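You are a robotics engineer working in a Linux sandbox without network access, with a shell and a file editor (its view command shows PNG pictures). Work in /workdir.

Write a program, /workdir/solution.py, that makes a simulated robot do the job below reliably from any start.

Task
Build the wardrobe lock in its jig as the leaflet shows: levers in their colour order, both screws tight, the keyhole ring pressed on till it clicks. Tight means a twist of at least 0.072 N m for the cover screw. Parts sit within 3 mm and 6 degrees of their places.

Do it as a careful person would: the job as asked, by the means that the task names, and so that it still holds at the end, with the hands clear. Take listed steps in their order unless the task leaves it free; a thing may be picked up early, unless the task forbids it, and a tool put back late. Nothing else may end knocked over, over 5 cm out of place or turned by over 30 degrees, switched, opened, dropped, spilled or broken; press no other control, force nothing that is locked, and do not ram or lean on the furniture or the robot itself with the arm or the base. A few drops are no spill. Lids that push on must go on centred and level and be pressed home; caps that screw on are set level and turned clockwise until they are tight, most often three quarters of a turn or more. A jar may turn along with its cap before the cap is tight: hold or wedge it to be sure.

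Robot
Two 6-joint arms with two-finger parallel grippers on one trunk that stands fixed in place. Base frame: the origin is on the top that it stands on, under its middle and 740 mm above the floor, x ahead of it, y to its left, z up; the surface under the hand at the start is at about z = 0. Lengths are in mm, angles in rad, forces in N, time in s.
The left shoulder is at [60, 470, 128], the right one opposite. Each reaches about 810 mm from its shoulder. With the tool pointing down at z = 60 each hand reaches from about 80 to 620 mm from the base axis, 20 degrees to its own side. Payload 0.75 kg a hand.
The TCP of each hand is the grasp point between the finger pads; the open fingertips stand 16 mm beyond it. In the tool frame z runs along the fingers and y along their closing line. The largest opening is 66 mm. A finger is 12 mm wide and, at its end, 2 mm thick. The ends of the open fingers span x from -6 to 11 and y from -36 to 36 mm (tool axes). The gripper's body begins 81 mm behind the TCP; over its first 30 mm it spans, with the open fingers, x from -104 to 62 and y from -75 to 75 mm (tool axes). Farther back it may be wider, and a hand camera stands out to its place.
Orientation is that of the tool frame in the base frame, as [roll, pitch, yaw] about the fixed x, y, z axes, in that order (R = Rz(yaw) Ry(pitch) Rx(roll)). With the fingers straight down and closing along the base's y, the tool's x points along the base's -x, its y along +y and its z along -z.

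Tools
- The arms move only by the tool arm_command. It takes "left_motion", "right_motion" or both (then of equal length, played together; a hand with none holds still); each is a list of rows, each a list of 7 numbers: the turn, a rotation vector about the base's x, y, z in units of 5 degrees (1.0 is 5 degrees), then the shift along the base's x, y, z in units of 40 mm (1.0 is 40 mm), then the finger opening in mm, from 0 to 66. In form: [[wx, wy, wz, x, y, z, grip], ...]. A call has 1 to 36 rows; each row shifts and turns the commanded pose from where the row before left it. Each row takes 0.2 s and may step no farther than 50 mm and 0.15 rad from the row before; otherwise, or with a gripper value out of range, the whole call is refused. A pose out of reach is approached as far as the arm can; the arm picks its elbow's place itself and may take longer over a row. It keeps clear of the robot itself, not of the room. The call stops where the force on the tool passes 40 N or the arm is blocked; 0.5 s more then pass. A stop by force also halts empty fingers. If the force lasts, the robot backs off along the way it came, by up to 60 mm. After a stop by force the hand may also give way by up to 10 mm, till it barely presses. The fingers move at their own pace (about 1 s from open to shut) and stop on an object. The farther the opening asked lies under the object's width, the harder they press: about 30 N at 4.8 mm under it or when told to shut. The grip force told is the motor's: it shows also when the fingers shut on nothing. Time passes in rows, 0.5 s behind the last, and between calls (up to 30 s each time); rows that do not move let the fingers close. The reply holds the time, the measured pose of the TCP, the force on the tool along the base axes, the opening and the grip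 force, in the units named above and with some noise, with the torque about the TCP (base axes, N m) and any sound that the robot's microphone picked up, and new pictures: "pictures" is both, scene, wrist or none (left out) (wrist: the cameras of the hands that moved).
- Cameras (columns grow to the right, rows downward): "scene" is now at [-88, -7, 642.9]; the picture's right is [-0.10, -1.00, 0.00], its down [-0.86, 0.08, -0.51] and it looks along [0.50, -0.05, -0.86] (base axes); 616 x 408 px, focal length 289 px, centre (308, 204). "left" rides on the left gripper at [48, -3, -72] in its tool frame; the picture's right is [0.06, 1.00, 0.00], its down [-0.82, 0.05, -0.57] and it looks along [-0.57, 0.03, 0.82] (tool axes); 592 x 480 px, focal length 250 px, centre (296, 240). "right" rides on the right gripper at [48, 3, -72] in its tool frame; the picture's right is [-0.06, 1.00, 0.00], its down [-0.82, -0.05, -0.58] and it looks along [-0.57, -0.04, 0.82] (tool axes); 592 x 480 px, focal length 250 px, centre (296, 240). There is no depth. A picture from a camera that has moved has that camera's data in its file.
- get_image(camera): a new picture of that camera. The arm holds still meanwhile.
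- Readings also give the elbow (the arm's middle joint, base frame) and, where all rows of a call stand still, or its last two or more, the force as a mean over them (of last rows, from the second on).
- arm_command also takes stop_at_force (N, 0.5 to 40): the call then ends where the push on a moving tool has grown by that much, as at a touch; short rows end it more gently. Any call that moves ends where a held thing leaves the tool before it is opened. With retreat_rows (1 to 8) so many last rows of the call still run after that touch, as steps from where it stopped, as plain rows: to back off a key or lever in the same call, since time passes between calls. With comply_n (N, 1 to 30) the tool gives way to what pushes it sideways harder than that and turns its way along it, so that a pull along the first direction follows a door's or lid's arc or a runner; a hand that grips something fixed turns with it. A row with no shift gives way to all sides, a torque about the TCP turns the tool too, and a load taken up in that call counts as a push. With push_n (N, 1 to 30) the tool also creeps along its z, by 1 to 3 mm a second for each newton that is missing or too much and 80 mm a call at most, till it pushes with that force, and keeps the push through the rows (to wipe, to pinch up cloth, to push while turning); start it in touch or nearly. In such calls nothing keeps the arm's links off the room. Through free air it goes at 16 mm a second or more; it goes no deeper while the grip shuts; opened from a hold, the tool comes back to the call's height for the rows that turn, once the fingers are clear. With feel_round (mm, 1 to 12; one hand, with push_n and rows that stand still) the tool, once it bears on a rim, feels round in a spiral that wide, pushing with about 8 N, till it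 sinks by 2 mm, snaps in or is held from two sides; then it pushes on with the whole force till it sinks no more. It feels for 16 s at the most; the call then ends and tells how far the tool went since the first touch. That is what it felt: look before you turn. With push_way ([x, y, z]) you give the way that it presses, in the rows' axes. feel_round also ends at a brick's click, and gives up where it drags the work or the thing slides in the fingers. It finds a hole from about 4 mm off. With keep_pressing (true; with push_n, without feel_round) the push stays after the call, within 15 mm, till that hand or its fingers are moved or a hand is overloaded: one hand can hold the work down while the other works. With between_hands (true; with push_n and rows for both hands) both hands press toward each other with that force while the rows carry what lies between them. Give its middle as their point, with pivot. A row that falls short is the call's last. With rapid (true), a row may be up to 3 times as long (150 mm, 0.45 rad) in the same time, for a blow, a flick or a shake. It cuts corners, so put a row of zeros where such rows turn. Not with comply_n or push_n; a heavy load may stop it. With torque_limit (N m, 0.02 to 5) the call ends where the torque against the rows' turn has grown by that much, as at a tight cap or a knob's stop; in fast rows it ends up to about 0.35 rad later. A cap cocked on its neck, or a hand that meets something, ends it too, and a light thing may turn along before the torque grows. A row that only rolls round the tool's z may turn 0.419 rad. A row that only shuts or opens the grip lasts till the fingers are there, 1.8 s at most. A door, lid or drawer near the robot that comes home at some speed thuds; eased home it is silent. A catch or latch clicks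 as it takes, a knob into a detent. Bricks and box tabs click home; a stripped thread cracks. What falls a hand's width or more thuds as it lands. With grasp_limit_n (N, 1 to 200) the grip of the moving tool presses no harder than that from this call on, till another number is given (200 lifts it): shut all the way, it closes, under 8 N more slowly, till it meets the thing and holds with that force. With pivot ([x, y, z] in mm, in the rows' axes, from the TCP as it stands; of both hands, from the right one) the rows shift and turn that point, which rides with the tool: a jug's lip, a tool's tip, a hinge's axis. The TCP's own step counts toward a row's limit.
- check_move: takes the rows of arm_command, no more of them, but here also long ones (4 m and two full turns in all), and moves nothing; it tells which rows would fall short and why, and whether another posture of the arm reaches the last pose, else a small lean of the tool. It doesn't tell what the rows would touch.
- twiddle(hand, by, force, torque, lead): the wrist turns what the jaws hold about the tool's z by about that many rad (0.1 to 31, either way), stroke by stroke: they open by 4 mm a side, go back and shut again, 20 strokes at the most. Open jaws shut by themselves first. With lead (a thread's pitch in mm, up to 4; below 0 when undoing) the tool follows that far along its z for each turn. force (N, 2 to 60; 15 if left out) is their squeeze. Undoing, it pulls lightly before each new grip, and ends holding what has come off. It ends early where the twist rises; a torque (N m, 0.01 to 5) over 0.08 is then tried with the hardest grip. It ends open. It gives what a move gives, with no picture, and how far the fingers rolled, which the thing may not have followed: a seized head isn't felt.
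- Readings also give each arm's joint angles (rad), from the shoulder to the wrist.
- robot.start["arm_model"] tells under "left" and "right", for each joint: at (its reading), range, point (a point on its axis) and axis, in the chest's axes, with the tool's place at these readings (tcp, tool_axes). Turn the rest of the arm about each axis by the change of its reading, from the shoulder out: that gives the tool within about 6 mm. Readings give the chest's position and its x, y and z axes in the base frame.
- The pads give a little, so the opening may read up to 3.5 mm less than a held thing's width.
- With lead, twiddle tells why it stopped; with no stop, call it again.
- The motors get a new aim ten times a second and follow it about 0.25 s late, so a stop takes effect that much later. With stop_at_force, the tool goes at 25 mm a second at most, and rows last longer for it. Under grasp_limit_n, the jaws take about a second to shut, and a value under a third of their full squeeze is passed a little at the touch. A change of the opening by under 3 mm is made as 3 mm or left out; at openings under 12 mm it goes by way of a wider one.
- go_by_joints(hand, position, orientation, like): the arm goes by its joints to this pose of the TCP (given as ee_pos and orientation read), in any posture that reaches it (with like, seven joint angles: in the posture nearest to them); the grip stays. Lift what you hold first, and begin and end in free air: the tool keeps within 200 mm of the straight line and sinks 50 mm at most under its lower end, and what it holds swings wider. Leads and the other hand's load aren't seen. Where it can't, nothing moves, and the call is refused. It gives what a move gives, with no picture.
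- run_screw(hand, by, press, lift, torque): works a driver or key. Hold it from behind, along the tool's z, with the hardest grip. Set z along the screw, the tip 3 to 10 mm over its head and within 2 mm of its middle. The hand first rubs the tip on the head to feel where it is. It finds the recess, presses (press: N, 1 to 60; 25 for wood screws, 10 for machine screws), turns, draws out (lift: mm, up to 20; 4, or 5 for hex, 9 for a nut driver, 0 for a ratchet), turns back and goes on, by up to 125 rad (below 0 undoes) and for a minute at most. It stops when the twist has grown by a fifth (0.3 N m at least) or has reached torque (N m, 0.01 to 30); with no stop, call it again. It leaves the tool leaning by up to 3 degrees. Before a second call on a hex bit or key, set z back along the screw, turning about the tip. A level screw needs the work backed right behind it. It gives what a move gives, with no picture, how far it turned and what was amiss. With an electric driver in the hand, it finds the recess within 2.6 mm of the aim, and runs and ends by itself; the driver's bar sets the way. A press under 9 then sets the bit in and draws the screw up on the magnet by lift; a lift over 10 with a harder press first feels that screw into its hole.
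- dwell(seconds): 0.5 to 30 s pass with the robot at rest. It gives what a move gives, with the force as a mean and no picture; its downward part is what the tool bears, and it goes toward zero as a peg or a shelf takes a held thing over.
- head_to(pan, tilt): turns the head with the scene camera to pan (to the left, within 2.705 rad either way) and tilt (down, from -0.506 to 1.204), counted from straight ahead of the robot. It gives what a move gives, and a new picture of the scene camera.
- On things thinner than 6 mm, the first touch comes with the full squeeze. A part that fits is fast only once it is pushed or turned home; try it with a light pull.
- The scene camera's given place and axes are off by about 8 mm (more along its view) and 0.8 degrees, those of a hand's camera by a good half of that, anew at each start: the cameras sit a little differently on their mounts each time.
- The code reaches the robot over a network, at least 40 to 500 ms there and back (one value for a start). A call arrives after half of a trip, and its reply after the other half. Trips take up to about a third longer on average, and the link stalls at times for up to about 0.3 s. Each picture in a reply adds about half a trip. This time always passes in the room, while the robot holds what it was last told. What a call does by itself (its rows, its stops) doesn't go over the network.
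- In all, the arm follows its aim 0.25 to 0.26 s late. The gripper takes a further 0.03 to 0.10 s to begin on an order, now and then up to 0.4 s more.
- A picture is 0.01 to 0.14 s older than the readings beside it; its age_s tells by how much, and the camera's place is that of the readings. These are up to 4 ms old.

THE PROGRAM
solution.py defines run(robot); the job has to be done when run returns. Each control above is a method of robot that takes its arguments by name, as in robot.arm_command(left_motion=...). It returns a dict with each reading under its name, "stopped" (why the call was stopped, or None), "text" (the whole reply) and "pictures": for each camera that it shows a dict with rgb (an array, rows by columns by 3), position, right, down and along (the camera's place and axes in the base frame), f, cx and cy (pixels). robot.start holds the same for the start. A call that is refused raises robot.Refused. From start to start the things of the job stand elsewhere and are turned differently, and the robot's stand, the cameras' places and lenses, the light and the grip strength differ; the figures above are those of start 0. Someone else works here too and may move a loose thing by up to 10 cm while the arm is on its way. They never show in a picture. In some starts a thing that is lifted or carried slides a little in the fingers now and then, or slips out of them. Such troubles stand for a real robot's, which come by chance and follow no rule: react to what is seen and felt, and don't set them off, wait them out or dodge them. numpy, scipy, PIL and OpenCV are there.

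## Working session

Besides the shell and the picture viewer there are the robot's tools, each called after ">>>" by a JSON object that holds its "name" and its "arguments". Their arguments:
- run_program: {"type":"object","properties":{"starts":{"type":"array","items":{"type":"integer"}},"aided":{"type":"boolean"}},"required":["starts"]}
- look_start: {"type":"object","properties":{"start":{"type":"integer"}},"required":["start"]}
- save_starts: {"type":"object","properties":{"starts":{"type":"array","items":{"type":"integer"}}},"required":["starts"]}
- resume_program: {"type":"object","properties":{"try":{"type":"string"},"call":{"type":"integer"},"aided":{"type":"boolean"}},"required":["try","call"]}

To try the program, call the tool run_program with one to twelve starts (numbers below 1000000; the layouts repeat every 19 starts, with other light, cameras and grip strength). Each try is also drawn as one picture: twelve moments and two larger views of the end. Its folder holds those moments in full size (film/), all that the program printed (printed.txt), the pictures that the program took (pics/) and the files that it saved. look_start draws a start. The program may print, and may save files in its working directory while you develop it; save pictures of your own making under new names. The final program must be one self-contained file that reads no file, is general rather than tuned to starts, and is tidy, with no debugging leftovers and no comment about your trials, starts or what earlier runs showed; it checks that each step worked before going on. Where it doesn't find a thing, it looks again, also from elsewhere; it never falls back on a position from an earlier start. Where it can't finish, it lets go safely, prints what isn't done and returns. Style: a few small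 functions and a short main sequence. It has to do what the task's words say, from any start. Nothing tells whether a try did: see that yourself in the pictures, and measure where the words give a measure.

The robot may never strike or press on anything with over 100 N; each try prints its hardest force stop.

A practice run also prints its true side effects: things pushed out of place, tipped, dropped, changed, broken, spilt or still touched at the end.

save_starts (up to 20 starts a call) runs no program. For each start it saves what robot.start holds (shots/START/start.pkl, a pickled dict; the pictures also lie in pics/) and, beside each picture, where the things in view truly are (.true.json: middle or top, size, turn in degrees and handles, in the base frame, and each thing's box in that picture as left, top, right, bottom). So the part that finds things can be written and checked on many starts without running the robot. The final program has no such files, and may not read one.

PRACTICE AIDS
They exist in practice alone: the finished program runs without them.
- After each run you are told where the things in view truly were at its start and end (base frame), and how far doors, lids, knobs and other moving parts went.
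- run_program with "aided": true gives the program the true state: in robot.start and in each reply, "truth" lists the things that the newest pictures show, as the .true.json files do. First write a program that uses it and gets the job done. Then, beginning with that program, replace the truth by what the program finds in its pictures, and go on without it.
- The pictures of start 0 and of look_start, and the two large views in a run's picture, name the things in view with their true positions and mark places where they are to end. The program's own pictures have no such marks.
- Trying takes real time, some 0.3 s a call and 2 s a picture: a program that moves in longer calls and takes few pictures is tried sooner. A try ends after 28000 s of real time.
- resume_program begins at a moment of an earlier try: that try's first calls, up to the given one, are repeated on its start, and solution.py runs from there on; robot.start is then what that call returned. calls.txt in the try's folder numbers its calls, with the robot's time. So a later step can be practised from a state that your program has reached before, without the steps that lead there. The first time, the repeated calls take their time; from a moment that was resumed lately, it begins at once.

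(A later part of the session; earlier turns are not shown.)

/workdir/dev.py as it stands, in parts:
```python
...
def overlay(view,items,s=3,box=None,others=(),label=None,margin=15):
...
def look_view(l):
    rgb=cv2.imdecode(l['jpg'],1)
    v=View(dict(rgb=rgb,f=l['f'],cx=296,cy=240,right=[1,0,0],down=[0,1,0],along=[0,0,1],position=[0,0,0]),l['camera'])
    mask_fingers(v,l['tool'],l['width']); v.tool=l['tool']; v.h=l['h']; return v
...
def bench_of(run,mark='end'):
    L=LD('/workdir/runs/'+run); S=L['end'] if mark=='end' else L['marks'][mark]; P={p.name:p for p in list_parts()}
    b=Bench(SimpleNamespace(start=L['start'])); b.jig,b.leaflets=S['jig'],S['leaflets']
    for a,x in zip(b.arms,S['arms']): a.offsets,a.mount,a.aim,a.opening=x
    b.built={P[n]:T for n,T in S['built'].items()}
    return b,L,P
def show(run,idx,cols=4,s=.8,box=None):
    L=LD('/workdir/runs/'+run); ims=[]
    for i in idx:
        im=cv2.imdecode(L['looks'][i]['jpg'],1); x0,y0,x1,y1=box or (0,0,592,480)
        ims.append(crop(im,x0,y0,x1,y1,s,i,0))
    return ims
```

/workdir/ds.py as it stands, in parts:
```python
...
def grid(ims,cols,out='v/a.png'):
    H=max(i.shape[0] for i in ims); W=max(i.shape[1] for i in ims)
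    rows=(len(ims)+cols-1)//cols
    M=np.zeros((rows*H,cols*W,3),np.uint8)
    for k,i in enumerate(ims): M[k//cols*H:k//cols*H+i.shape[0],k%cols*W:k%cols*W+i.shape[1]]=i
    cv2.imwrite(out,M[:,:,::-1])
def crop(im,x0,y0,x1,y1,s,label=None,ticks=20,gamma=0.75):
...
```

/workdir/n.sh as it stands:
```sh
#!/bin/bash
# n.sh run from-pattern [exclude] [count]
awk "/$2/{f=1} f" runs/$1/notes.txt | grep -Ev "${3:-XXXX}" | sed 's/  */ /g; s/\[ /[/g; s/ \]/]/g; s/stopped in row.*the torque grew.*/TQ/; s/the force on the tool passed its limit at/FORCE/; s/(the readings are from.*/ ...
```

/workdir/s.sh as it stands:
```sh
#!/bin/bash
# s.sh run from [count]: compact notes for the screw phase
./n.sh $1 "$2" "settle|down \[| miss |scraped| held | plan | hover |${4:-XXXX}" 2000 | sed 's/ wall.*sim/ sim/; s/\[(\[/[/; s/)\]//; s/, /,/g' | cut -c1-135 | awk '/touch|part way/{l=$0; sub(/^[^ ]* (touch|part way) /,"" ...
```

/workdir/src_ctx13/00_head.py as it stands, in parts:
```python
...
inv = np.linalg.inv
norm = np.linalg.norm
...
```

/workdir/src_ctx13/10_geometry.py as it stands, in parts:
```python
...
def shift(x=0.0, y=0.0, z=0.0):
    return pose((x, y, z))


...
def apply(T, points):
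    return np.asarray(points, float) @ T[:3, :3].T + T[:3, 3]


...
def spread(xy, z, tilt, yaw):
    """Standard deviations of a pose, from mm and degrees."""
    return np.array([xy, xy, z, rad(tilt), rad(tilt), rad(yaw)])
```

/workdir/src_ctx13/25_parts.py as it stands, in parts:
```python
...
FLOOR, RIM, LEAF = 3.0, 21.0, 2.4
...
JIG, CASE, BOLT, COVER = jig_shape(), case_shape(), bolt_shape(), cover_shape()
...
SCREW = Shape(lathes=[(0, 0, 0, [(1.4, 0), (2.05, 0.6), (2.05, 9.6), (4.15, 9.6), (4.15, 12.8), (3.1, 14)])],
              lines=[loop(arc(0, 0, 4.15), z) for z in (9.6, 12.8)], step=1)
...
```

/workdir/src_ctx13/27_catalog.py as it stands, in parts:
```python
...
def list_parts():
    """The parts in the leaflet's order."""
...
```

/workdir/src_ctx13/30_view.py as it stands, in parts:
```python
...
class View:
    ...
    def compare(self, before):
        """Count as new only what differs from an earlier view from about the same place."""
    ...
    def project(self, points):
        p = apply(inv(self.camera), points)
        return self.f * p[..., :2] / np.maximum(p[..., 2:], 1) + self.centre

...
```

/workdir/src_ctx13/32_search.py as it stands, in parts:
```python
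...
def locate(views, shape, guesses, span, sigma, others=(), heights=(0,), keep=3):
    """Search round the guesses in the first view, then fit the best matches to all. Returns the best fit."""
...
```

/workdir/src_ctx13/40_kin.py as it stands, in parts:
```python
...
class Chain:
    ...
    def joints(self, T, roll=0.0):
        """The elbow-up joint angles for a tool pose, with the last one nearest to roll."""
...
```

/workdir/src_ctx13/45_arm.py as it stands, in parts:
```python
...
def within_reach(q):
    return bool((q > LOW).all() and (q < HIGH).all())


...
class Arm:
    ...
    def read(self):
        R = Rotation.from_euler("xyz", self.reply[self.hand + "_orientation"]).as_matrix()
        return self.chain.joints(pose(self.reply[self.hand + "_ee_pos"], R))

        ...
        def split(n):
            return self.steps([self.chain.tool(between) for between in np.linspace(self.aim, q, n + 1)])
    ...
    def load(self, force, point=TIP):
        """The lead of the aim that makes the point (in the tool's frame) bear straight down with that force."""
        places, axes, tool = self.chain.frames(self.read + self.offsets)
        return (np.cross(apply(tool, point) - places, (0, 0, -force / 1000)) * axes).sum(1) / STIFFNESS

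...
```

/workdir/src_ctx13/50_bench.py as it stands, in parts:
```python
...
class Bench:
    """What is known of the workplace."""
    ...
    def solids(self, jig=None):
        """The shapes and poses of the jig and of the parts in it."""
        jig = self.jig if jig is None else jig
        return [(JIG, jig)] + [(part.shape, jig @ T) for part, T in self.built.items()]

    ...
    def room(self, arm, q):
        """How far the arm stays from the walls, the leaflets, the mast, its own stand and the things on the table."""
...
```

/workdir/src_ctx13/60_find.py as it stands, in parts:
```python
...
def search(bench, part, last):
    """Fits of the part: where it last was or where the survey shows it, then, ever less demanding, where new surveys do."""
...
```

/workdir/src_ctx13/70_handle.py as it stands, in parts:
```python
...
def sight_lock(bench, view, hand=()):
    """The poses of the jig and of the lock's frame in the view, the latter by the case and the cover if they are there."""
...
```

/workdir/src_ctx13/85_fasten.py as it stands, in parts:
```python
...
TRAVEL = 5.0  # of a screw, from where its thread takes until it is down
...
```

```bash
cd /workdir && cat > t.py <<'E'
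from dev import *
import re
out=pickle.load(open('runs/073_start24/probe.pkl','rb'))
b,L,P=bench_of('072_start24'); arm=b.arms[0]; arm.offsets*=0
tab={}
for bearing,yaw,pitch,roll,z,poses,text in out:
    m=re.search(r'row (\d+)',text); k=int(m.group(1))-1 if m else 28
    mine=next((i for i,T in enumerate(poses) if not within_reach(arm.joints(T)) or b.room(arm,arm.joints(T))<0),28)
    tab.setdefault((pitch,roll,z),[]).append('%d%s/%d'%(250-5*k,'' if "robot's body" in text else '*',250-5*mine))
for k,v in tab.items(): print(k,' '.join(v))
E
python t.py
```

```text
(-20, 0, 15) 185/180 195/185 185/205 190/220 200/225 185/215
(-20, 0, 45) 170/190 180/215 180/235 160/250 145/250 165/245
(-20, 0, 75) 160/215 160/240 150/250 135/250 120/250 140/250
(-20, -20, 15) 155/145 170/155 175/160 170/170 200/200 200/250
(-20, -20, 45) 155/145 160/155 155/165 145/200 145/235 170/250
(-20, -20, 75) 150/145 150/165 140/195 125/230 120/250 155/250
(-20, 20, 15) 215/210 225/250 205/250 200/225 200/200 170/160
(-20, 20, 45) 200/245 210/250 190/250 165/250 145/235 150/185
(-20, 20, 75) 170/250 175/250 165/250 145/250 125/250 130/210
(-10, 0, 15) 175/180 180/185 175/195 175/200 180/205 170/200
(-10, 0, 45) 170/200 175/215 165/225 145/230 130/230 150/225
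(-10, 0, 75) 155/225 155/235 145/245 130/250 120/250 135/250
(-10, -20, 15) 155/145 165/145 165/145 155/155 180/175 195/215
(-10, -20, 45) 155/145 155/145 150/155 140/180 130/210 165/245
(-10, -20, 75) 150/145 150/160 140/180 125/205 115/235 145/250
(-10, 20, 15) 215/225 215/250 185/225 190/205 180/175 160/145
(-10, 20, 45) 190/250 195/250 180/250 155/235 130/210 140/170
(-10, 20, 75) 170/250 170/250 160/250 140/250 120/235 130/195
(0, 0, 15) 175/175 175/175 170/175 150/175 130/175 155/175
(0, 0, 45) 170/200 170/200 155/200 140/200 120/200 140/200
(0, 0, 75) 155/220 155/220 145/220 130/220 115/220 135/220
(0, -20, 15) 155/140 160/135 160/135 145/145 150/160 175/180
(0, -20, 45) 155/140 155/135 145/140 135/155 125/175 155/215
(0, -20, 75) 150/145 150/150 140/165 130/180 115/200 140/240
(0, 20, 15) 215/225 200/215 170/195 145/170 135/160 150/135
(0, 20, 45) 190/250 190/245 170/225 145/200 120/175 140/145
(0, 20, 75) 170/250 165/250 155/250 135/225 120/200 130/170
(10, 0, 15) 175/170 170/155 160/140 140/145 120/150 145/145
(10, 0, 45) 170/190 165/180 150/170 130/165 120/165 135/165
(10, 0, 75) 155/210 155/200 145/190 130/185 120/185 135/190
(10, -20, 15) 155/135 155/135 150/130 135/130 130/145 140/160
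(10, -20, 45) 150/135 150/135 145/130 130/130 120/145 140/175
(10, -20, 75) 150/140 150/135 145/140 130/150 120/165 135/200
(10, 20, 15) 210/210 185/185 160/160 135/155 125/145 140/125
(10, 20, 45) 190/240 185/215 160/190 135/160 120/145 135/125
(10, 20, 75) 165/250 165/245 150/215 130/190 120/165 135/145
```

```bash
cd /workdir && cat > t.py <<'E'
from dev import *
import re
out=pickle.load(open('runs/073_start24/probe.pkl','rb'))
b,L,P=bench_of('072_start24'); arm=b.arms[0]; print(arm.offsets); arm.offsets*=0
print(L['start']['arm_model']['right']['range'], arm.chain.upper, arm.chain.fore, arm.chain.hand, arm.chain.crank)
for bearing,yaw,pitch,roll,z,poses,text in out:
    if yaw==-20 and roll==0 and pitch in(-10,0,10):
        m=re.search(r'row (\d+)',text); k=int(m.group(1))-1 if m else 28
        q=arm.joints(poses[k]); print(pitch,z,250-5*k,q,round(b.room(arm,q)))
E
python t.py
```

```text
[ 0.01 -0.   -0.   -0.03  0.   -0.  ]
[[-3.05433, 3.05433], [-1.81514, 1.22173], [0.0, 0.0], [0.03491, 3.10669], [-3.05433, 3.05433], [-1.8326, 2.19911], [-3.05433, 3.05433]] 305.84559830084197 300.0550116228689 199.81386338289943 0.19583589028886617
-10 15 175 [ 0.78 -0.42  2.78 -0.13  0.62  0.53] -2
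-10 45 145 [ 0.8  -0.68  2.8  -0.1   0.87  0.51] -28
-10 75 130 [ 0.82 -0.84  2.75 -0.09  1.08  0.51] -43
0 15 150 [ 0.7  -0.4   2.76 -0.    0.78  0.35] -12
0 45 140 [ 0.7  -0.56  2.73 -0.    0.97  0.35] -22
0 75 130 [ 0.7  -0.68  2.68 -0.    1.15  0.35] -32
10 15 140 [ 0.63 -0.3   2.69  0.06  0.91  0.24] -9
10 45 130 [ 0.63 -0.44  2.67  0.05  1.08  0.25] -19
10 75 130 [ 0.63 -0.53  2.6   0.05  1.23  0.26] -19
```

```bash
cd /workdir && cat > t.py <<'E'
from dev import *
import re
out=pickle.load(open('runs/073_start24/probe.pkl','rb'))
b,L,P=bench_of('072_start24'); arm=b.arms[0]; arm.offsets*=0; S=arm.chain.shoulder
B=[]
for bearing,yaw,pitch,roll,z,poses,text in out:
    m=re.search(r'row (\d+)',text); k=int(m.group(1))-1
    q=arm.joints(poses[k])
    B.append((poses[k],within_reach(q) and b.room(arm,q)>0, b.room(arm,q)))
bad=np.array([x[1] for x in B]); print(bad.sum(), len(B))
res=[]
for x,y,z in product(range(0,70,10),range(20,70,5),range(-100,0,10)):
    p=np.array([apply(T,[(x,y,z),(x,-y,z)]) for T,_,_ in B])
    d=np.maximum(norm((p-S)[...,:2],axis=2)-100,p[...,2]-170).min(1)
    r=d[bad].max()
    res.append((np.mean((r-d)[bad]),np.mean(r-d),x,y,z,r))
for r in sorted(res)[:12]: print(np.array(r))
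E
python t.py
```

```text
42 216
[  8.68  27.23   0.    20.   -80.    69.19]
[  9.32  26.55   0.    25.   -80.    66.14]
[  9.44  28.41  10.    35.   -90.    56.29]
[  9.57  29.1   20.    40.   -90.    48.33]
[  9.72  30.21  10.    30.   -90.    60.28]
[  9.87  28.09   0.    30.   -90.    65.12]
[ 10.    31.93  10.    25.   -90.    64.32]
[  10.07   27.28   20.     50.   -100.     43.67]
[ 10.1   29.73   0.    25.   -90.    69.03]
[  10.16   29.36   20.     45.   -100.     47.42]
[ 10.2   28.    20.    45.   -90.    45.27]
[ 10.27  33.55  10.    20.   -90.    68.38]
```

```bash
cd /workdir && for r in runs/069* runs/072*; do echo $r $(grep -E " plan .* 31.30" $r/notes.txt | sed 's/  */ /g; s/31.30//' | tail -3| tr '\n' ';') ; done; ./n.sh 072_start23 "done second screw secured" "settle|down \[|rolled|restated" 50
```

```text
runs/069_start21 814/156 plan right 1.81 95.00 [ -8. 0. 165.7] ;
runs/069_start28
runs/069_start29 874/179 plan right 0.04 79.00 [ -7.9 0. 163.5] ;
runs/069_start34 738/139 plan right 0.82 87.00 [ -7.8 -1.7 164.6] ;
runs/069_start36 849/159 plan right 2.42 95.00 [ -7.8 1.7 165.7] ;
runs/072_start19
runs/072_start20
runs/072_start22 728/149 plan right 0.60 87.00 [ -8. 0. 164.6] ;
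runs/072_start23 838/175 plan right 0.35 87.00 [ -8. 0. 164.6] ;861/181 plan right 0.63 87.00 [ -8. 0. 164.6] ;910/192 plan right 0.05 79.00 [ -7.9 0. 163.5] ;
runs/072_start24 783/168 plan right 11.39 119.00 [ -6.4 -2.8 168.9] ;811/176 plan right 10.54 87.00 [ -7.3 -3.2 164.6] ;819/179 plan right 10.61 111.00 [ -6.8 -3. 167.9] ;
runs/072_start27 1241/206 plan right 1.16 87.00 [ -7.8 1.7 164.6] ;
runs/072_start32 827/163 plan right 3.34 95.00 [ -7.8 -1.7 165.7] ;
runs/072_start33 1139/169 plan right 4.28 87.00 [ -7.3 -3.2 164.6] ;
803/160 ==== done second screw secured wall 3170 cpu 121 sim 1717
808/162 inspect screwdriver False 0.24 tilt 86.97 [235.7 62.4 9.8] 
812/164 inspect screwdriver False 0.24 tilt 86.76 [-168.6 361.1 -5.9] 
838/175 inspect screwdriver False 0.61 tilt 87.05 [1. -0.4 -3.1] 
838/175 plan right 0.35 87.00 [-8. 0. 164.6] 31.30
840/176 hover 0.61 357 [0.2 -0.6 -1.2]
845/176 grip -0.09 32.00 [-0.4 -0.1 -0.2]
847/176 !! arm_command stopped in row 4 (right hand): the held thing left the tool; the commanded pose is now the measured one []
854/178 refit screwdriver 0.15 tilt 82.32 [-8.8 47.6 84.6] [([326, -299, 15], 9, 65)]
857/179 again 165 10503
857/179 change 0.65 [272. -304. 25.1]
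861/181 inspect screwdriver True 0.58 tilt 87.89 [-0.2 2.8 -3.5] [([326, -299, 15], 9, 65)]
861/181 plan right 0.63 87.00 [-8. 0. 164.6] 31.30
863/182 hover 0.54 357 [0.8 1. -1.6]
868/182 grip -0.69 31.50 [0.2 -0.5 0.8]
872/182 swung [3.2 -2.2 21.4 -1. 3.2 0.4] 29.60
876/183 driver 0.35 230 [-27. 5.3 170.2] [-6.5 2. 6.5]
879/183 swung [2.6 -3.3 5.5 -0.2 1. 0.1] 29.20
883/184 driver 0.38 245 [-12.8 5.2 167.7] [-6.8 1.6 2.9]
894/186 refit screwdriver 0.00 tilt 1.90 [-29.7 57.2 119.4] [([217, -78, 38], 103, 13)]
898/187 again 160 46761
898/187 change 0.46 [210. -26. 37.1]
903/189 inspect screwdriver True 0.29 tilt 96.44 [9.7 -23.5 -2.5] [([217, -78, 38], 103, 13)]
903/189 change 0.39 [230. -108. 37.1]
907/191 inspect screwdriver True 0.25 tilt 76.12 [6.5 -96.1 -23.1] [([217, -78, 38], 103, 13)]
910/192 again 168 12717
910/192 change 0.52 [232. -116. 25.1]
910/192 inspect screwdriver True 0.62 tilt 95.60 [2.6 -1.4 -4.] [([217, -78, 38], 103, 13)]
910/192 plan right 0.05 79.00 [-7.9 0. 163.5] 31.30
912/193 hover 0.69 355 [-0.2 0.5 -1.4]
917/193 grip -0.23 31.10 [0.1 -0.4 0.2]
921/193 swung [-0. -1.1 11.9 -0.5 1.7 0.2] 31.60
925/194 driver 0.67 254 [12.5 0.4 170.5] [0.9 0. 5.9]
929/195 driver 0.67 255 [14.1 0.2 171.1] [0.7 0.1 6.7]
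929/195 tip [-0.2 1.6 -0.1]
931/196 driver 0.66 256 [14. 0.5 171.1] [0.7 0. 6.6]
931/196 tip [0.4 0.2 -0.1]
948/197 stroke 1 [([185, 61, 32], -102, 0), ([185, -21, 32], 78, 0)]
952/198 driver 0.70 256 [13.1 0.6 171.2] [0.5 -0.1 6.7]
952/198 tip [-0.8 1.1 -0.1]
957/199 driver 0.67 256 [13.4 0.3 171.2] [0.6 -0. 6.7]
957/199 tip [-0.4 0.4 -0.1]
976/200 stroke 0 [([185, 61, 32], -123, 0), ([185, -21, 32], 78, 0)]
979/200 swung [-2. 0. -2.6 0.1 -0.6 -0.2] 31.60
987/202 refit screwdriver 0.59 tilt 87.10 [0.2 -0.8 -3.] [([334, -292, 15], 1, 0)]
989/203 seated 0.88 off 0.87 askew 0.22 False [([203, 20, 34], -90, 0)]
989/203 ==== done cover secured wall 3820 cpu 158 sim 2154
989/203 ==== done tight wall 3820 cpu 158 sim 2154
993/205 inspect keyhole ring False 0.70 tilt 0.34 [2.1 0.8 0.4] 
993/205 plan right 0.04 -0.00 [0. 0. 1.5] 22
```

```bash
cd /workdir && python odd.py 072 | cut -c1-260
```

```text
## 072_start19
  88/28 bolt 92s lower×2
  474/106 first screw 246s inspect×2 refit×1 plan×2 touch×3 miss×5 seated×5
  640/126 second screw 234s inspect×5 touch×1
  737/152 END -1574s inspect×5 refit×9 plan×9 relay×2 lower×6 again×4 touch×2 miss×15 seated×20 801:SLIP seat(0.30 6.23 0.82) seat(0.18 4.84 0.95) seat(0.73 3.14 3.67) seat(0.73 3.25 3.21) seat(0.73 3.11 3.70) seat(0.73 3.06 3.20) seat(0.73 3.19 3.91) seat(0.7
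## 072_start20
  322/78 END -737s inspect×33 refit×20 plan×21 blocked×6 relay×2 dragged×6 again×24 330:SLIP
## 072_start22
  91/29 bolt 136s refit×1 plan×2 lower×2 seated×3 seat(0.83 2.04 1.33) seat(0.59 2.08 0.98)
  251/60 white lever 95s inspect×2 refit×1 plan×2 again×1 259:SLIP
  410/94 cover 69s inspect×2
  475/114 first screw 87s touch×1
  534/123 second screw 178s inspect×3 touch×1
  616/142 first screw secured 123s 658:SLIP
  728/149 cover secured 181s stroke×2 seated×2 seat(0.91 1.75 1.20) 0.22/0.29 0.22/0.31
## 072_start23
  349/84 cover 145s inspect×4 refit×1 plan×2 again×2 361:SLIP
  447/114 first screw 79s touch×1
  501/123 second screw 369s inspect×4 refit×2 plan×3 relay×1 touch×3 seated×5
  701/155 first screw secured 128s 743:SLIP
  808/162 cover secured 437s inspect×7 refit×3 plan×3 again×3 stroke×2 swung×4 847:SLIP 0.23/0.29 0.13/0.29
## 072_start24
  295/71 green lever 115s refit×1 plan×2 relay×1
  440/104 first screw 85s touch×1
  503/113 second screw 188s inspect×3 touch×1
  582/133 first screw secured 123s 623:SLIP
  634/136 second screw secured 125s 676:SLIP
  688/140 END -1472s inspect×5 refit×11 plan×11 blocked×10 dragged×3 again×3 stroke×16 swung×15 689:reach 692:reach 698:reach 700:reach 706:reach 708:reach 717:FORCE 726:reach 728:reach 734:reach 736:reach 743:reach 745:reach 755:FORCE 768:reach 770:reach 776:
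## 072_start27
  97/32 bolt 73s seat(0.76 1.48 1.71)
  190/50 red lever 121s refit×1 plan×2 relay×1
  273/66 blue lever 176s inspect×2 refit×2 plan×3 relay×1 again×1
  391/89 green lever 167s inspect×2 refit×2 plan×3 relay×1 again×1
  560/127 first screw 74s touch×1
  614/136 cover secured 189s inspect×2 relay×1 touch×2
  756/145 cover secured 340s refit×2 plan×2 relay×1 touch×5 miss×5 seated×4
  1012/161 second screw 87s refit×1 touch×1
  1169/174 cover secured 358s inspect×6 stroke×2 0.19/0.27 0.17/0.23
## 072_start32
  129/36 key barrel 73s seat(0.59 0.65 0.39)
  441/104 first screw 521s inspect×7 refit×4 plan×5 blocked×2 relay×1 again×3 touch×2 500:SLIP 513:reach
  670/147 second screw 127s inspect×2 touch×1 seated×3
  827/163 cover secured 169s stroke×2 892:nd stopped in row 32 (right hand): the arm was blo 893:nd stopped in row 3 (right hand): the arm was bloc 0.15/0.29 0.19/0.27
## 072_start33
  89/28 bolt 112s seated×2 seat(0.68 1.71 2.50) seat(0.72 1.60 1.21)
  366/85 cover 65s inspect×2
  432/104 cover secured 534s inspect×2 refit×4 plan×6 blocked×2 relay×2 again×1 touch×5 miss×7 seated×7
  755/136 first screw 261s refit×2 plan×2 touch×5 seated×5 902:FORCE
  968/153 second screw 119s inspect×2 touch×1
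  1033/161 first screw secured 132s seated×3
  1139/169 cover secured 201s inspect×2 again×1 stroke×2 0.19/0.28 0.22/0.30
  1236/184 keyhole ring 141s inspect×3
```

```bash
cd /workdir && ./s.sh 072_start33 "done cover secured" 60 "again|change" | cut -c1-420 | awk '/done first screw/{print; exit} {print}'
```

```text
427/102 ==== done cover secured sim 932
432/104 inspect first screw False 0.57 tilt 75.01 [-1.1 -1.6 -0.] 
438/105 blocked [-0.7 0.7 -7.9]
443/107 refit first screw 0.53 tilt 78.93 [-2.2 -0.8 0.3] [263,-32,4],69,75
455/108 grip 1.79 13.10 [-1.1 -0.1 -0.8]
456/108 relay 1.31 [105.5 -114.5 1.5] 75.00
471/110 refit first screw 0.58 tilt 164.56 [-3.9 -0.5 -9.5] [107,-119,4],93,75
475/111 blocked [0.2 -0.5 -13.]
480/112 inspect first screw True 0.62 tilt 69.96 [-1.7 -1.2 -0.4] [114,127,4],-109,75),([107,-119,4],93,75
487/113 grip 0.64 7.80 [-1.6 -0.4 0.1]
T498: -2.40 4.42; [-1.3 -3.1] 0.08; [-1.3 2.5] 0.02; [1.1 -2.4] 0.82; [1.5 2.1] 0.96; T531: -1 3.81; [0.4 -3.4] 0.49; [0.2 2.6] 0.87; [2.5 -2.9] 1.02; [3.2 0.7] 2.04; [4.1 -0.6] 4.15; 
566/116 seated 1 0.56 [-1.8 3.5 0.7] [187,-20,37],-120,25
568/117 seated 2 0.54 [-1.4 3.1 -0.4] [187,-20,37],-120,25
570/118 seated 3 0.58 [-1.4 -0.3 -6.4] [187,-20,37],-120,25
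574/120 refit first screw 0.70 tilt 32.39 [-1.8 -1.9 0.7] [114,127,4],-109,75),([187,-20,37],-120,25
584/121 grip -0.24 7.80 [1. -0.6 0.5]
T595: -2.40 2.73; [-4. -2.6] 1.60; [-2.4 -1.] 4.59; 
609/124 seated 1 0.59 [-2.4 2.9 -1.] [114,127,4],-109,75),([187,-19,38],161,25
611/125 seated 2 0.54 [-2.6 3.3 -0.1] [114,127,4],-109,75),([187,-19,38],161,25
614/126 seated 3 0.54 [-2.7 3.2 0.2] [114,127,4],-109,75),([187,-19,38],161,25
619/128 refit first screw 0.64 tilt 24.98 [-0.7 -0.8 0.1] [187,-19,38],161,25
626/129 grip -0.44 7.80 [-0.2 -0.2 0.]
T639: -2.40 4.67; [-2.6 -2.9] 0.11; [-0.4 0.8] 0.16; [-3.5 -1.3] 0.34; [-0.9 -0.4] 0.59; T674: -1 4.03; [-1. -2.6] 0.32; [0.6 1.1] 2.05; [-2. -1.4] 2.32; [-1.3 -0.9] 2.36; [-0.3 -0.] 2.39; [-0.2 0.] 2.40; [-1.8 -1.6] 2.60; [-0.4 -0.3] 2.73; 
730/132 relay 80.02 [100. -119.9 0.] 0.50
745/133 square 0.06 57.30 [0.7 0.3 0.1 -0. 0.1 -0.3]
750/134 seated 0.88 off 0.89 askew 0.53 False [203,21,34],-90,0
750/134 ==== done cover secured sim 1466
755/136 refit first screw 0.66 tilt 0.94 [-2.1 -0.3 1.4] [114,127,4],-109,75),([104,-121,7],-154,0
763/137 grip -0.09 7.80 [-0.3 -0.2 0.1]
T775: -2.40 4.52; [0.5 -2.] -0.00; [0.4 0.1] 0.15; [0.7 -1.] 0.33; [2.6 2.1] 0.17; T807: -1 4.03; [-1.8 -2.7] 0.26; [0.5 0.3] 0.31; [-0.2 -0.9] 0.49; [1.4 1.] 0.24; T839: -3.80 3.64; [-3. -2.5] 0.40; [0.8 0.7] 0.55; [-0.5 -0.3] 0.52; [1.1 0.9] 0.57; T871: 0.30 3.54; [-2. -2.7] 0.30; [1.1 1.1] 1.14; [0. -0.1] 2.93; [0.1 0.1] 3.05; [-1.3 -1.3] 5.03; 
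902/139 !! arm_command stopped in row 1 (right hand): FORCE 40 N 
905/140 seated 1 0.47 [-0.4 -0.4 3.2] [186,-21,37],150,0
907/141 seated 2 0.44 [1.3 -0.3 -1.6] [186,-21,37],150,0
909/142 seated 3 0.46 [2.7 3.1 -7.] [186,-21,37],150,0
913/144 refit first screw 0.66 tilt 4.74 [-1.6 -1.5 -0.8] [186,-21,37],150,0
920/145 grip -1.01 7.80 [0.4 0.1 -0.1]
T930: -2.40 5.77; [-1.4 -1.2] 1.10; [0.8 0.2] 7.69; 
947/148 seated 1 0.60 [1.4 0.5 -3.1] [185,-20,37],146,0
949/149 seated 2 0.49 [0.4 1.6 0.2] [185,-20,37],146,0
949/149 ==== done first screw sim 1727
```

```bash
cd /workdir && cat tscrew2.py | head -40; cat > t.py <<'E'
import glob,re
for run in sorted(glob.glob('runs/06[3-9]*')+glob.glob('runs/07*')):
    try: N=open(run+'/notes.txt').read().split('\n')
    except: continue
    o=[]
    for l in N:
        w=l.split()
        if len(w)>3 and w[1]=='seated' and w[3]!='off':
            off=eval(re.sub(r'(\d\.?) +',r'\1,',re.search(r'\[[^\]]*\]',l).group(0)))
            o.append('%s:%s/%.1f'%(w[2],w[3][1:],sum(x*x for x in off)**.5))
    if o: print(run[5:],' '.join(o))
E
python t.py
```

```text
from dev import *
import re
def cases():
    out=[]
    for run in sorted(glob.glob('runs/04[023]_*')):
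        L=LD(run); prev=None
        for n in L['notes']:
            m=re.match(r'\d+/(\d+)\s+held',n)
            if not m: continue
            l=L['looks'][int(m.group(1))]
            if not 7<l['width']<9: continue
            g=apply(l['tool'],(3.3,0,14)); ts=[t for t in l['truth'] or [] if t['name']=='cover screw' and norm(np.array(t['centre'])-g)<14]
            if not ts or l['truth'] is L['looks'][int(m.group(1))-1]['truth']: continue
            key=(ts[0]['tilt']//2,ts[0]['yaw']//6)
            if key!=prev: out.append((run,int(m.group(1)),l,ts[0]))
            prev=key
    return out
if __name__=='__main__':
    C=cases(); pickle.dump(C,open('v/held.pkl','wb')); print(len(C))
    ims=[]
    for run,i,l,t in C:
        v=look_view(l); u=v.project(apply(l['tool'],(3.3,0,15))).astype(int)
        c=crop(v.rgb,u[0]-24,u[1]-30,u[0]+24,u[1]+26,3,None,0)
        cv2.putText(c,'%d p%d t%d'%(len(ims),np.degrees(np.arctan2(l['tool'][2,0],-l['tool'][2,2])),t['tilt']),(2,12),0,.45,(255,255,0),1); ims.append(c)
    grid(ims[:70],10)
    L=LD('runs/041_start9'); ch=Chain(L['start'],'right')
    for tag,aim,read,f,tq in L['K']:
        if tag[1]=='down' and tag[0] in(0,-40): print(tag,'%.1f %.1f'%(ch.tool(aim)[2,3],ch.tool(read)[2,3]),ch.tool(read)[:2,3],f)
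063_start0 1:.61/5.0 2:.59/3.5 3:.60/1.3 1:.71/2.2 2:.67/2.0 1:.71/7.5 2:.64/1.3 1:.68/6.2 2:.68/1.5
063_start11 1:.77/1.3 2:.73/1.0 1:.72/4.8 2:.71/2.2 1:.78/10.0 2:.80/2.0 1:.66/9.8 2:.67/1.2
063_start14 1:.67/2.8 2:.56/3.0 3:.55/1.2 1:.59/3.7 2:.50/1.3 1:.62/2.1 2:.64/1.9 1:.61/2.1 2:.53/1.6
068_start11 1:.83/0.7 2:.80/1.9 1:.69/1.5 2:.62/0.9
069_start21 1:.54/5.2 2:.59/5.7 3:.56/1.8 1:.62/5.1 2:.56/1.1 1:.62/2.9 2:.62/1.9 1:.66/4.7 2:.63/1.1
069_start29 1:.65/3.9 2:.64/1.5 1:.77/1.5 2:.68/2.3 1:.86/1.2 2:.84/3.8 3:.76/0.8 1:.67/5.4 2:.61/2.5
069_start34 1:.68/1.9 2:.63/0.8 1:.70/5.1 2:.49/1.7 1:.63/1.4 2:.65/1.5 1:.71/2.1 2:.63/2.0
069_start36 1:.79/0.1 2:.72/0.8 1:.74/4.9 2:.68/1.4 1:.71/9.8 2:.66/1.3 1:.74/2.4 2:.71/1.7
072_start19 1:.44/3.5 2:.46/2.8 3:.44/2.8 1:.62/1.8 2:.48/2.3 1:.60/7.7 2:.53/1.4 1:.51/6.8 2:.47/1.0 3:.37/2.5 1:.14/5.8 2:.12/3.9 3:.10/4.0
072_start22 1:.67/6.1 2:.70/1.3 1:.66/6.6 2:.66/1.3 1:.71/2.8 2:.75/1.2 1:.70/1.8 2:.68/1.7
072_start23 1:.71/6.7 2:.64/1.9 1:.50/7.2 2:.44/5.0 3:.43/6.6 1:.59/4.9 2:.58/1.7 1:.64/2.4 2:.65/1.7 1:.74/1.1 2:.67/1.0
072_start24 1:.56/4.3 2:.53/0.5 1:.65/5.7 2:.60/0.8 1:.49/5.2 2:.51/1.0 1:.67/1.4 2:.64/1.0
072_start27 1:.75/0.5 2:.68/0.9 1:.39/0.1 2:.46/6.8 3:.40/5.0 1:.72/4.5 2:.62/2.1 1:.73/1.1 2:.70/1.6 1:.67/5.8 2:.66/1.8
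072_start32 1:.59/1.6 2:.55/0.7 1:.61/1.6 2:.49/2.7 3:.49/1.0 1:.52/1.3 2:.52/0.9 1:.54/6.5 2:.55/1.0
072_start33 1:.56/4.0 2:.54/3.4 3:.58/6.6 1:.59/3.9 2:.54/4.2 3:.54/4.2 1:.47/3.2 2:.44/2.1 3:.46/8.1 1:.60/3.4 2:.49/1.7 1:.64/4.9 2:.63/1.4 1:.46/9.2 2:.43/6.2 3:.50/2.5 1:.67/1.7 2:.55/1.0
```

```bash
cd /workdir && cat > tseat.py <<'E'
from dev import *
import re,os
def cases():
    out=[]
    for run in sorted(glob.glob('runs/06[39]*')+glob.glob('runs/072*')+glob.glob('runs/07[4-9]*')+glob.glob('runs/08*')):
        try: b,L,P=bench_of(run[5:],'cover secured')
        except Exception as e: continue
        b.built={p:T for p,T in b.built.items() if p.shape is not SCREW}
        cur=None; done=set()
        for n in L['notes']:
            w=n.split()
            if '==== done' in n: done.add(n.split('done ')[1].split(' wall')[0])
            if len(w)>3 and w[1]=='seated' and w[3]!='off':
                i=int(w[0].split('/')[1])
                if w[2]=='1':
                    name='first screw' if 'first screw' not in done or ('second screw' in done and 'first screw secured' not in done) else 'second screw'
                    at=apply(b.jig@P[name].seat,(0,0,7))
                    ts=[t for t in L['looks'][i]['truth'] if t['name']=='cover screw' and norm(np.array(t['centre'])-at)<25]
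                    cur=dict(run=run[5:],name=name,down='second screw' in done,looks=[],idx=i,truth=(ts[0]['centre'][2],ts[0]['tilt']) if ts else None,jig=b.jig,built={p.name:T for p,T in b.built.items()}); out.append(cur)
                cur['looks'].append(L['looks'][i])
    return out
def bench(c):
    b=Bench.__new__(Bench); P={p.name:p for p in PARTS}; b.jig=c['jig']; b.built={P[n]:T for n,T in c['built'].items()}; return b,P[c['name']]
PARTS=list_parts()
if __name__=='__main__':
    C=cases(); pickle.dump(C,open('v/screwseat.pkl','wb')); print(len(C))
    ims=[]
    for k,c in enumerate(C):
        if c['run'][-2:] not in('19','33','32','24'): continue
        b,p=bench(c); seat=shift(z=-TRAVEL*c['down'])@p.seat
        for l in c['looks'][:2]:
            v=look_view(l); lock=sight_lock(b,v)[1]; u=v.project(apply(lock@seat,(0,0,10))).astype(int)
            im=overlay(v,[(SCREW,lock@seat)],3.4,(u[0]-18,u[1]-18,u[0]+18,u[1]+18),[(COVER,lock@shift(z=RIM))])
            cv2.putText(im,'%s %s'%(c['run'][-2:],c['truth'] and '%d,%d'%c['truth']),(2,12),0,.45,(0,0,255),1); ims.append(im)
    grid(ims,10)
E
python tseat.py
```

```text
62
```

View /workdir/v/a.png

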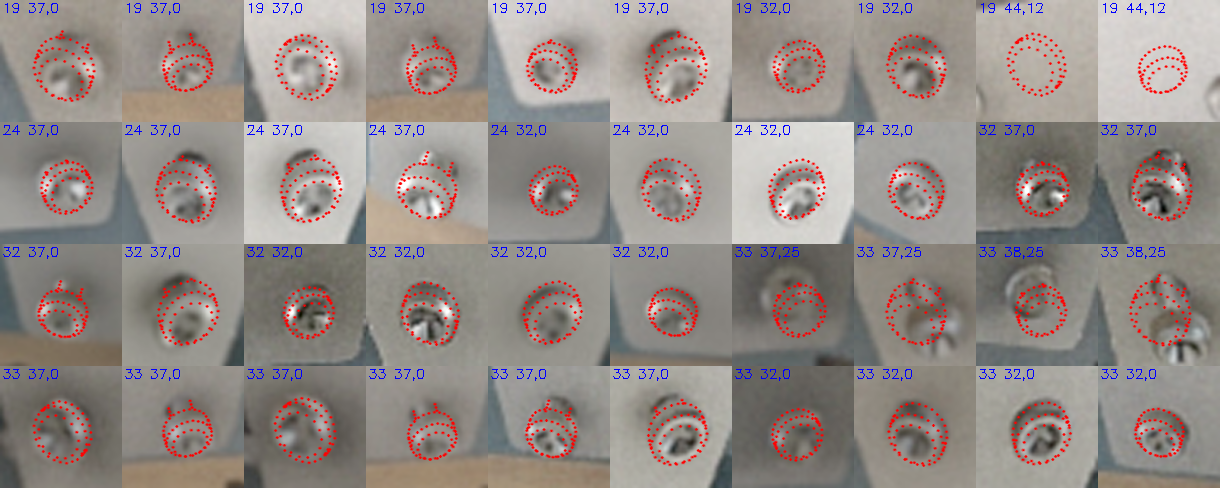

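```bash
cd /workdir && cat > t.py <<'E'
from tseat import *
C=pickle.load(open('v/screwseat.pkl','rb'))
rows=[]
for c in C:
    b,p=bench(c); seat=shift(z=-TRAVEL*c['down'])@p.seat
    V=[look_view(l) for l in c['looks']]
    for v in V: v.camera=b.jig@inv(sight_lock(b,v)[1])@v.camera
    s=''
    sc=[]
    for v in V:
        f=locate([v],SCREW,[b.jig@seat],5,spread(1,.1,.5,3),b.solids(),keep=3)
        off=apply(inv(b.jig)@f.T-seat,p.grip); s+=' %.2f/%.1f'%(f.score,norm(off)); sc.append((f.score,norm(off)))
    good=c['truth'] is not None and c['truth'][1]<5 and abs(c['truth'][0]-(32 if c['down'] else 37))<2
    rows.append((good,max(x[1] for x in sc[:2]),min(x[0] for x in sc[:2]),c['run'],c['down'],c['truth'],s))
rows.sort(key=lambda r:(r[0],-r[1]))
for r in rows:
    if not r[0] or r[1]>1.4 or r[2]<.5: print(r[3:])
E
python t.py
```

```text
('072_start19', True, (44.0, 12), ' 0.16/5.4 0.11/5.6 0.16/5.6')
('072_start23', False, (38.0, 63), ' 0.46/5.0 0.50/5.2 0.42/4.0')
('072_start33', False, (38.0, 25), ' 0.60/4.2 0.49/4.5 0.63/3.4')
('072_start33', False, (37.0, 25), ' 0.51/3.9 0.44/3.2 0.69/3.5')
('072_start27', False, (38.0, 62), ' 0.40/1.5 0.47/2.1 0.37/4.3')
('072_start32', False, (37.0, 0), ' 0.58/0.7 0.47/3.9 0.52/1.2')
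('072_start19', False, (37.0, 0), ' 0.44/1.2 0.44/2.9 0.45/1.5')
('069_start36', True, (32.0, 0), ' 0.78/2.6 0.70/1.3')
('063_start0', True, (32.0, 0), ' 0.77/2.5 0.65/0.6')
('072_start33', False, (37.0, 0), ' 0.44/2.5 0.41/1.1 0.49/0.8')
('063_start14', True, (32.0, 0), ' 0.61/2.1 0.66/0.3')
('069_start29', True, (32.0, 0), ' 0.64/2.1 0.67/1.0')
('069_start34', True, (32.0, 0), ' 0.64/2.1 0.60/0.8')
('069_start21', True, (32.0, 0), ' 0.62/1.7 0.66/2.1')
('072_start22', True, (32.0, 0), ' 0.66/2.1 0.61/1.0')
('072_start33', True, (32.0, 0), ' 0.45/2.0 0.48/1.3 0.52/2.3')
('072_start19', True, (32.0, 0), ' 0.41/2.0 0.50/1.2 0.54/2.9')
('072_start22', False, (37.0, 0), ' 0.64/1.3 0.66/1.8')
('069_start29', False, (37.0, 0), ' 0.64/1.1 0.66/1.7')
('069_start34', False, (37.0, 0), ' 0.65/1.7 0.59/1.2')
('063_start0', True, (32.0, 0), ' 0.72/1.7 0.60/1.3')
('069_start34', True, (32.0, 0), ' 0.62/0.3 0.66/1.7')
('072_start33', True, (32.0, 0), ' 0.66/1.6 0.61/1.6')
('063_start14', False, (37.0, 0), ' 0.55/0.7 0.54/1.6')
('063_start11', False, (37.0, 0), ' 0.71/1.6 0.72/1.5')
('072_start33', False, (37.0, 0), ' 0.61/0.9 0.65/1.5')
('063_start0', False, (37.0, 0), ' 0.69/1.5 0.64/1.5')
('072_start23', False, (37.0, 0), ' 0.63/1.5 0.61/0.3')
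('063_start11', True, (32.0, 0), ' 0.73/1.5 0.68/0.6')
('063_start14', True, (32.0, 0), ' 0.64/1.3 0.56/1.4')
('069_start21', False, (37.0, 0), ' 0.59/1.4 0.55/1.4')
('069_start36', True, (32.0, 0), ' 0.73/1.4 0.70/0.6')
('072_start19', False, (37.0, 0), ' 0.53/1.2 0.42/1.2')
('072_start19', False, (37.0, 0), ' 0.57/0.2 0.48/1.1')
```

```bash
cd /workdir && ./n.sh 072_start20 "done green lever" "settle|down \[|rolled|restated" 42
```

```text
318/76 ==== done green lever wall 538 cpu 67 sim 737
322/78 inspect black lever False 0.81 tilt 1.05 [-2.6 -1.1 -0.6] 
322/78 plan left 2.02 -0.00 [-5. 0. -1.8] 19
324/79 hover 0.81 231 [0.6 -0.6 -0.5]
329/79 grip -0.63 18.70 [0.7 0.6 0.7]
330/79 !! arm_command stopped in row 5 (left hand): the held thing left the tool; the commanded pose is now the measured one []
337/81 refit black lever 0.23 tilt 5.44 [0.5 4.1 34.3] [([241, 208, 23], -89, 0)]
340/82 again 18 19129
340/82 change 0.17 [224. 86. 6.1]
344/84 inspect black lever True 0.67 tilt 89.63 [-20. -155. -3.] [([241, 208, 23], -89, 0)]
344/84 plan left 15.49 -0.00 [-5. 2.5 1.2] 2.40
346/85 hover 0.63 111 [2.2 -2.5 0.]
349/85 blocked [-0.6 0.1 -7.4]
354/87 refit black lever 0.00 tilt 89.22 [-19.6 -152.1 -7.9] [([241, 208, 23], -89, 0)]
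357/88 again 76 8751
357/88 change 0.09 [222. -28. 18.1]
357/88 change 0.08 [190. 0. 18.1]
360/89 again 19 39112
360/89 change 0.37 [222. 78. 18.1]
360/89 inspect black lever True 0.62 tilt 85.11 [-11.7 -175.2 8.9] [([241, 208, 23], -89, 0)]
360/89 plan left 9.41 8.00 [-49.4 -2.5 1.2] 2.40
362/90 hover 0.97 84 [-0.1 -4.1 -0.1]
367/90 grip -0.44 0.00 [-0.4 -0.7 -0.2]
373/92 refit black lever 0.89 tilt 89.34 [-11.2 -180.9 0.4] [([241, 208, 23], -89, 0)]
373/92 plan left 18.65 -0.00 [-5. -2.5 1.2] 2.40
375/93 hover 0.94 61 [0.6 0.8 -0.]
379/93 blocked [-0.7 1. -5.8]
387/93 dragged 15.22 [45. 0. 0.] [42.5 3. -0.1]
392/95 refit black lever 0.12 tilt 90.17 [44.1 -180.8 1.2] [([241, 208, 23], -89, 0)]
395/96 again 76 11709
395/96 change 0.27 [196. 60. 6.1]
399/98 inspect black lever True 0.97 tilt 73.08 [-4.1 -178.7 -15.9] [([241, 208, 23], -89, 0)]
399/98 plan left 72.06 8.00 [-5.4 -2.5 3.9] 2.40
401/99 hover 0.95 51 [1.4 0.2 -0.]
408/99 blocked [0.2 -1.5 -18.6]
413/101 refit black lever 0.53 tilt 73.70 [-9. -183.7 -15.7] [([241, 208, 23], -89, 0)]
416/102 again 76 11062
416/102 change 0.41 [190. -6. 18.1]
420/104 inspect black lever True 0.57 tilt 89.12 [-42.5 -184.3 -12.9] [([241, 208, 23], -89, 0)]
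420/104 change 0.12 [222. 20. 18.1]
424/106 inspect black lever True 0.55 tilt 70.45 [-13.6 -178.7 -11.5] [([241, 208, 23], -89, 0)]
427/107 again 19 34504
```

```bash
cd /workdir && cat > t.py <<'E'
from dev import *
b,L,P=bench_of('072_start20','green lever')
ims=show('072_start20',[18,82,83,84,85],s=.7)
v=look_view(L['looks'][82]); v.compare(look_view(L['looks'][18])); im=v.rgb.copy(); im[v.fresh>0]//=2; ims.insert(2,crop(im,0,0,592,480,.7,'fresh',0))
grid(ims,3)
E
python t.py
```

```text
(no output)
```

View /workdir/v/a.png

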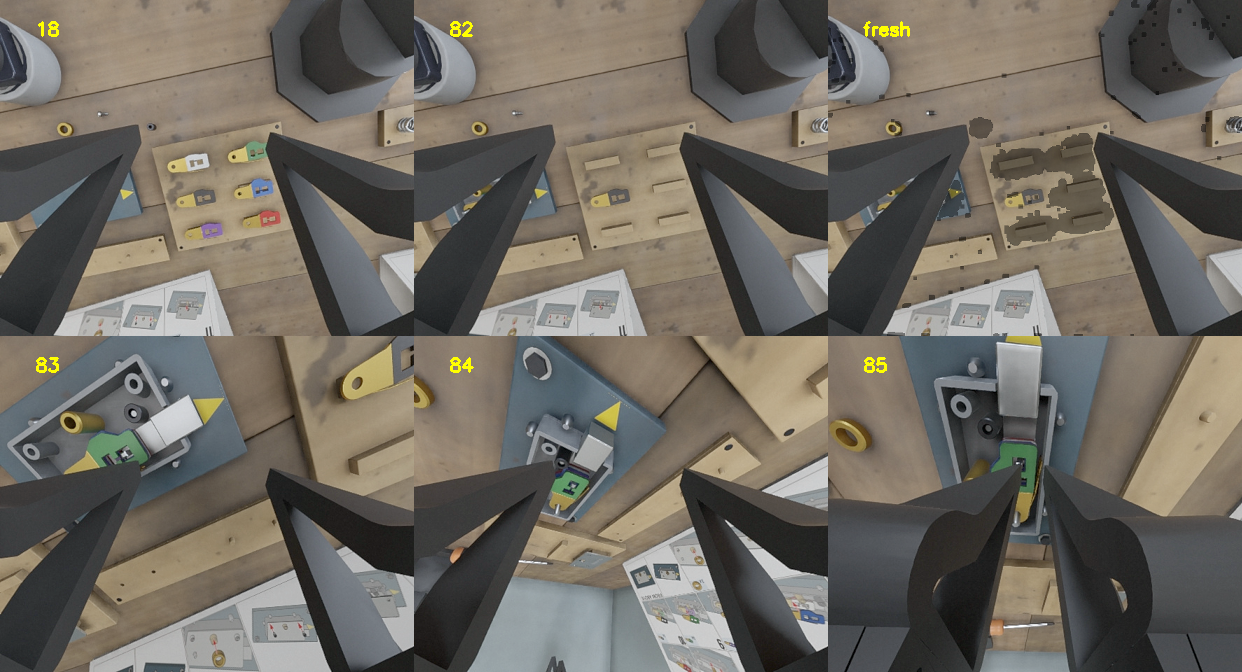

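```bash
cd /workdir && ./n.sh 072_start27 "done white lever" "settle|down \[|rolled|restated| miss " 17 | cut -c1-130; ./s.sh 072_start27 "done first screw" 40 "again|change" | cut -c1-520 | awk '/done second screw/{print; exit} {print}'
```

```text
268/64 ==== done white lever wall 412 cpu 51 sim 626
273/66 inspect blue lever False 0.83 tilt 1.16 [5.4 2.3 1.] 
273/66 plan right 5.62 24.00 [-6.2 0. -1.5] 19
275/67 hover 0.82 234 [-0.3 0.3 0.3]
280/67 grip -0.23 10.90 [1.9 1.3 -2.9]
286/69 refit blue lever 0.00 tilt 3.36 [-26.5 -15.3 8.] [([317, 170, 13], -110, 0)]
290/70 again 19 21503
290/70 change 0.84 [330. 186. 6.1]
294/72 inspect blue lever True 0.71 tilt 1.67 [4.1 2.8 1.6] [([317, 170, 13], -110, 0)]
294/72 plan left 11.29 -0.00 [-49. -2.7 -1.8] 19
296/73 hover 0.73 228 [0.4 0.6 -0.2]
305/73 grip 1.53 20.50 [-0.7 -0.4 -1.7]
306/73 relay 5.15 [181. 39.9 -2.4] 0.00
320/75 refit blue lever 0.84 tilt 0.39 [6.2 1.2 0.9] [([155, 35, 1], 0, 0)]
320/75 plan right 2.49 -0.00 [-5. 0. -1.8] 19
322/76 hover 0.71 234 [0.1 -0.5 0.]
332/76 grip 1.53 18.40 [-0.2 -0.2 -1.5]
596/132 ==== done first screw sim 1340
605/133 square 0.21 57.30 [1.6 0.8 -0.2 -0.3 0. -0.]
610/134 seated 0.89 off 0.71 askew 0.43 False [253,-130,34],-90,0
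610/134 ==== done cover secured sim 1367
614/136 inspect second screw False 0.25 tilt 75.06 [-32.1 35. -24.8] 
618/138 inspect second screw False 0.63 tilt 74.97 [8.3 0.9 -1.] 
627/139 grip 1.58 7.80 [-3.8 0.1 -0.7]
T641: -2.40 3.42; [-2.9 -2.6] 0.08; [-1.4 2.9] 0.20; [-1.1 -3.2] 0.18; [-0.1 2.9] 0.32; T675: -1 3.34; [-0.9 -2.3] 0.16; [-0.3 2.3] 0.04; [0.3 -3.8] 0.24; [1.1 1.6] 2.28; [1.5 -1.7] 2.37; [2.4 1.] 2.29; [2.3 -1.7] 2.10; [2.9 3.8] 2.31; 
731/141 relay 1.45 [140. 127.7 1.5] 75.00
747/142 square 0.63 57.30 [1.6 1. 0. 0.1 0. 0.1]
752/143 seated 0.89 off 1.08 askew 0.87 False [253,-131,34],-89,0
752/143 ==== done cover secured sim 1556
756/145 refit second screw 0.67 tilt 68.38 [5.2 0.2 0.5] [134,117,4],42,75
763/146 grip -0.43 7.80 [-0.4 -0.4 1.1]
T775: -2.40 5.94; [-1.8 -2.4] -0.00; [0.6 1.1] 1.26; [2.5 -0.2] 2.54; [2.5 0.3] 4.27; 
796/150 seated 1 0.39 [0.1 -0. -0.1] [236,-172,37],139,0),([236,-92,38],81,62
798/151 seated 2 0.46 [2.1 0. -6.5] [236,-172,37],139,0),([236,-92,38],81,62
801/152 seated 3 0.40 [2. -0.1 -4.6] [236,-172,37],139,0),([236,-92,38],81,62
805/154 refit second screw 0.72 tilt 59.14 [7.9 0.6 -0.8] [236,-172,37],139,0),([236,-92,38],81,62
812/155 grip -0.33 7.80 [0.4 -0.3 0.2]
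T825: -2.40 4.64; [-2.6 -2.6] 0.01; [-1.3 2.6] 0.23; [-1.3 -2.2] 0.45; [0.9 5.2] 0.48; T859: -1 4.31; [-1.6 -3.5] 0.16; [0.3 1.9] 0.59; [-0.3 -1.9] 0.82; [0.7 1.7] 1.09; T894: -3.80 3.84; [-4.3 -2.6] 0.59; [-3.5 1.5] 0.85; [-3.4 -2.8] 0.99; [-3.3 2.1] 0.98; T928: 0.30 3.22; [0. -3.] 0.86; [2.9 2.5] 2.21; [4.1 -1.7] 2.89; [4.4 1.] 3.80; [4.3 -2.3] 3.78; [4.9 1.1] 3.83; [4.9 -2.] 3.73; [5.6 2.5] 3.82; 
986/157 relay 1.47 [140. 127.7 1.5] 75.00
1003/158 square -0.77 57.30 [-0.5 0.4 0.7 -0.4 0.1 -0.1]
1008/159 seated 0.88 off 0.66 askew 0.98 False [253,-130,34],-89,0
1008/159 ==== done cover secured sim 1896
1012/161 refit second screw 0.65 tilt 70.56 [5.2 -0.4 1.2] [132,120,4],42,75
1020/162 grip -1.00 7.80 [0.7 -0.8 0.8]
T1031: -2.40 6.96; [-2. -2.9] -0.01; [-1. 3.] 0.35; [-0.8 -2.3] 2.39; [-0.3 1.] 5.76; 
1060/165 seated 1 0.72 [1.2 -1. 4.2] [236,-172,37],144,0),([234,-90,37],96,0
1062/166 seated 2 0.62 [-1.1 0.3 1.8] [236,-172,37],144,0),([234,-90,37],96,0
1062/166 ==== done second screw sim 1983
```

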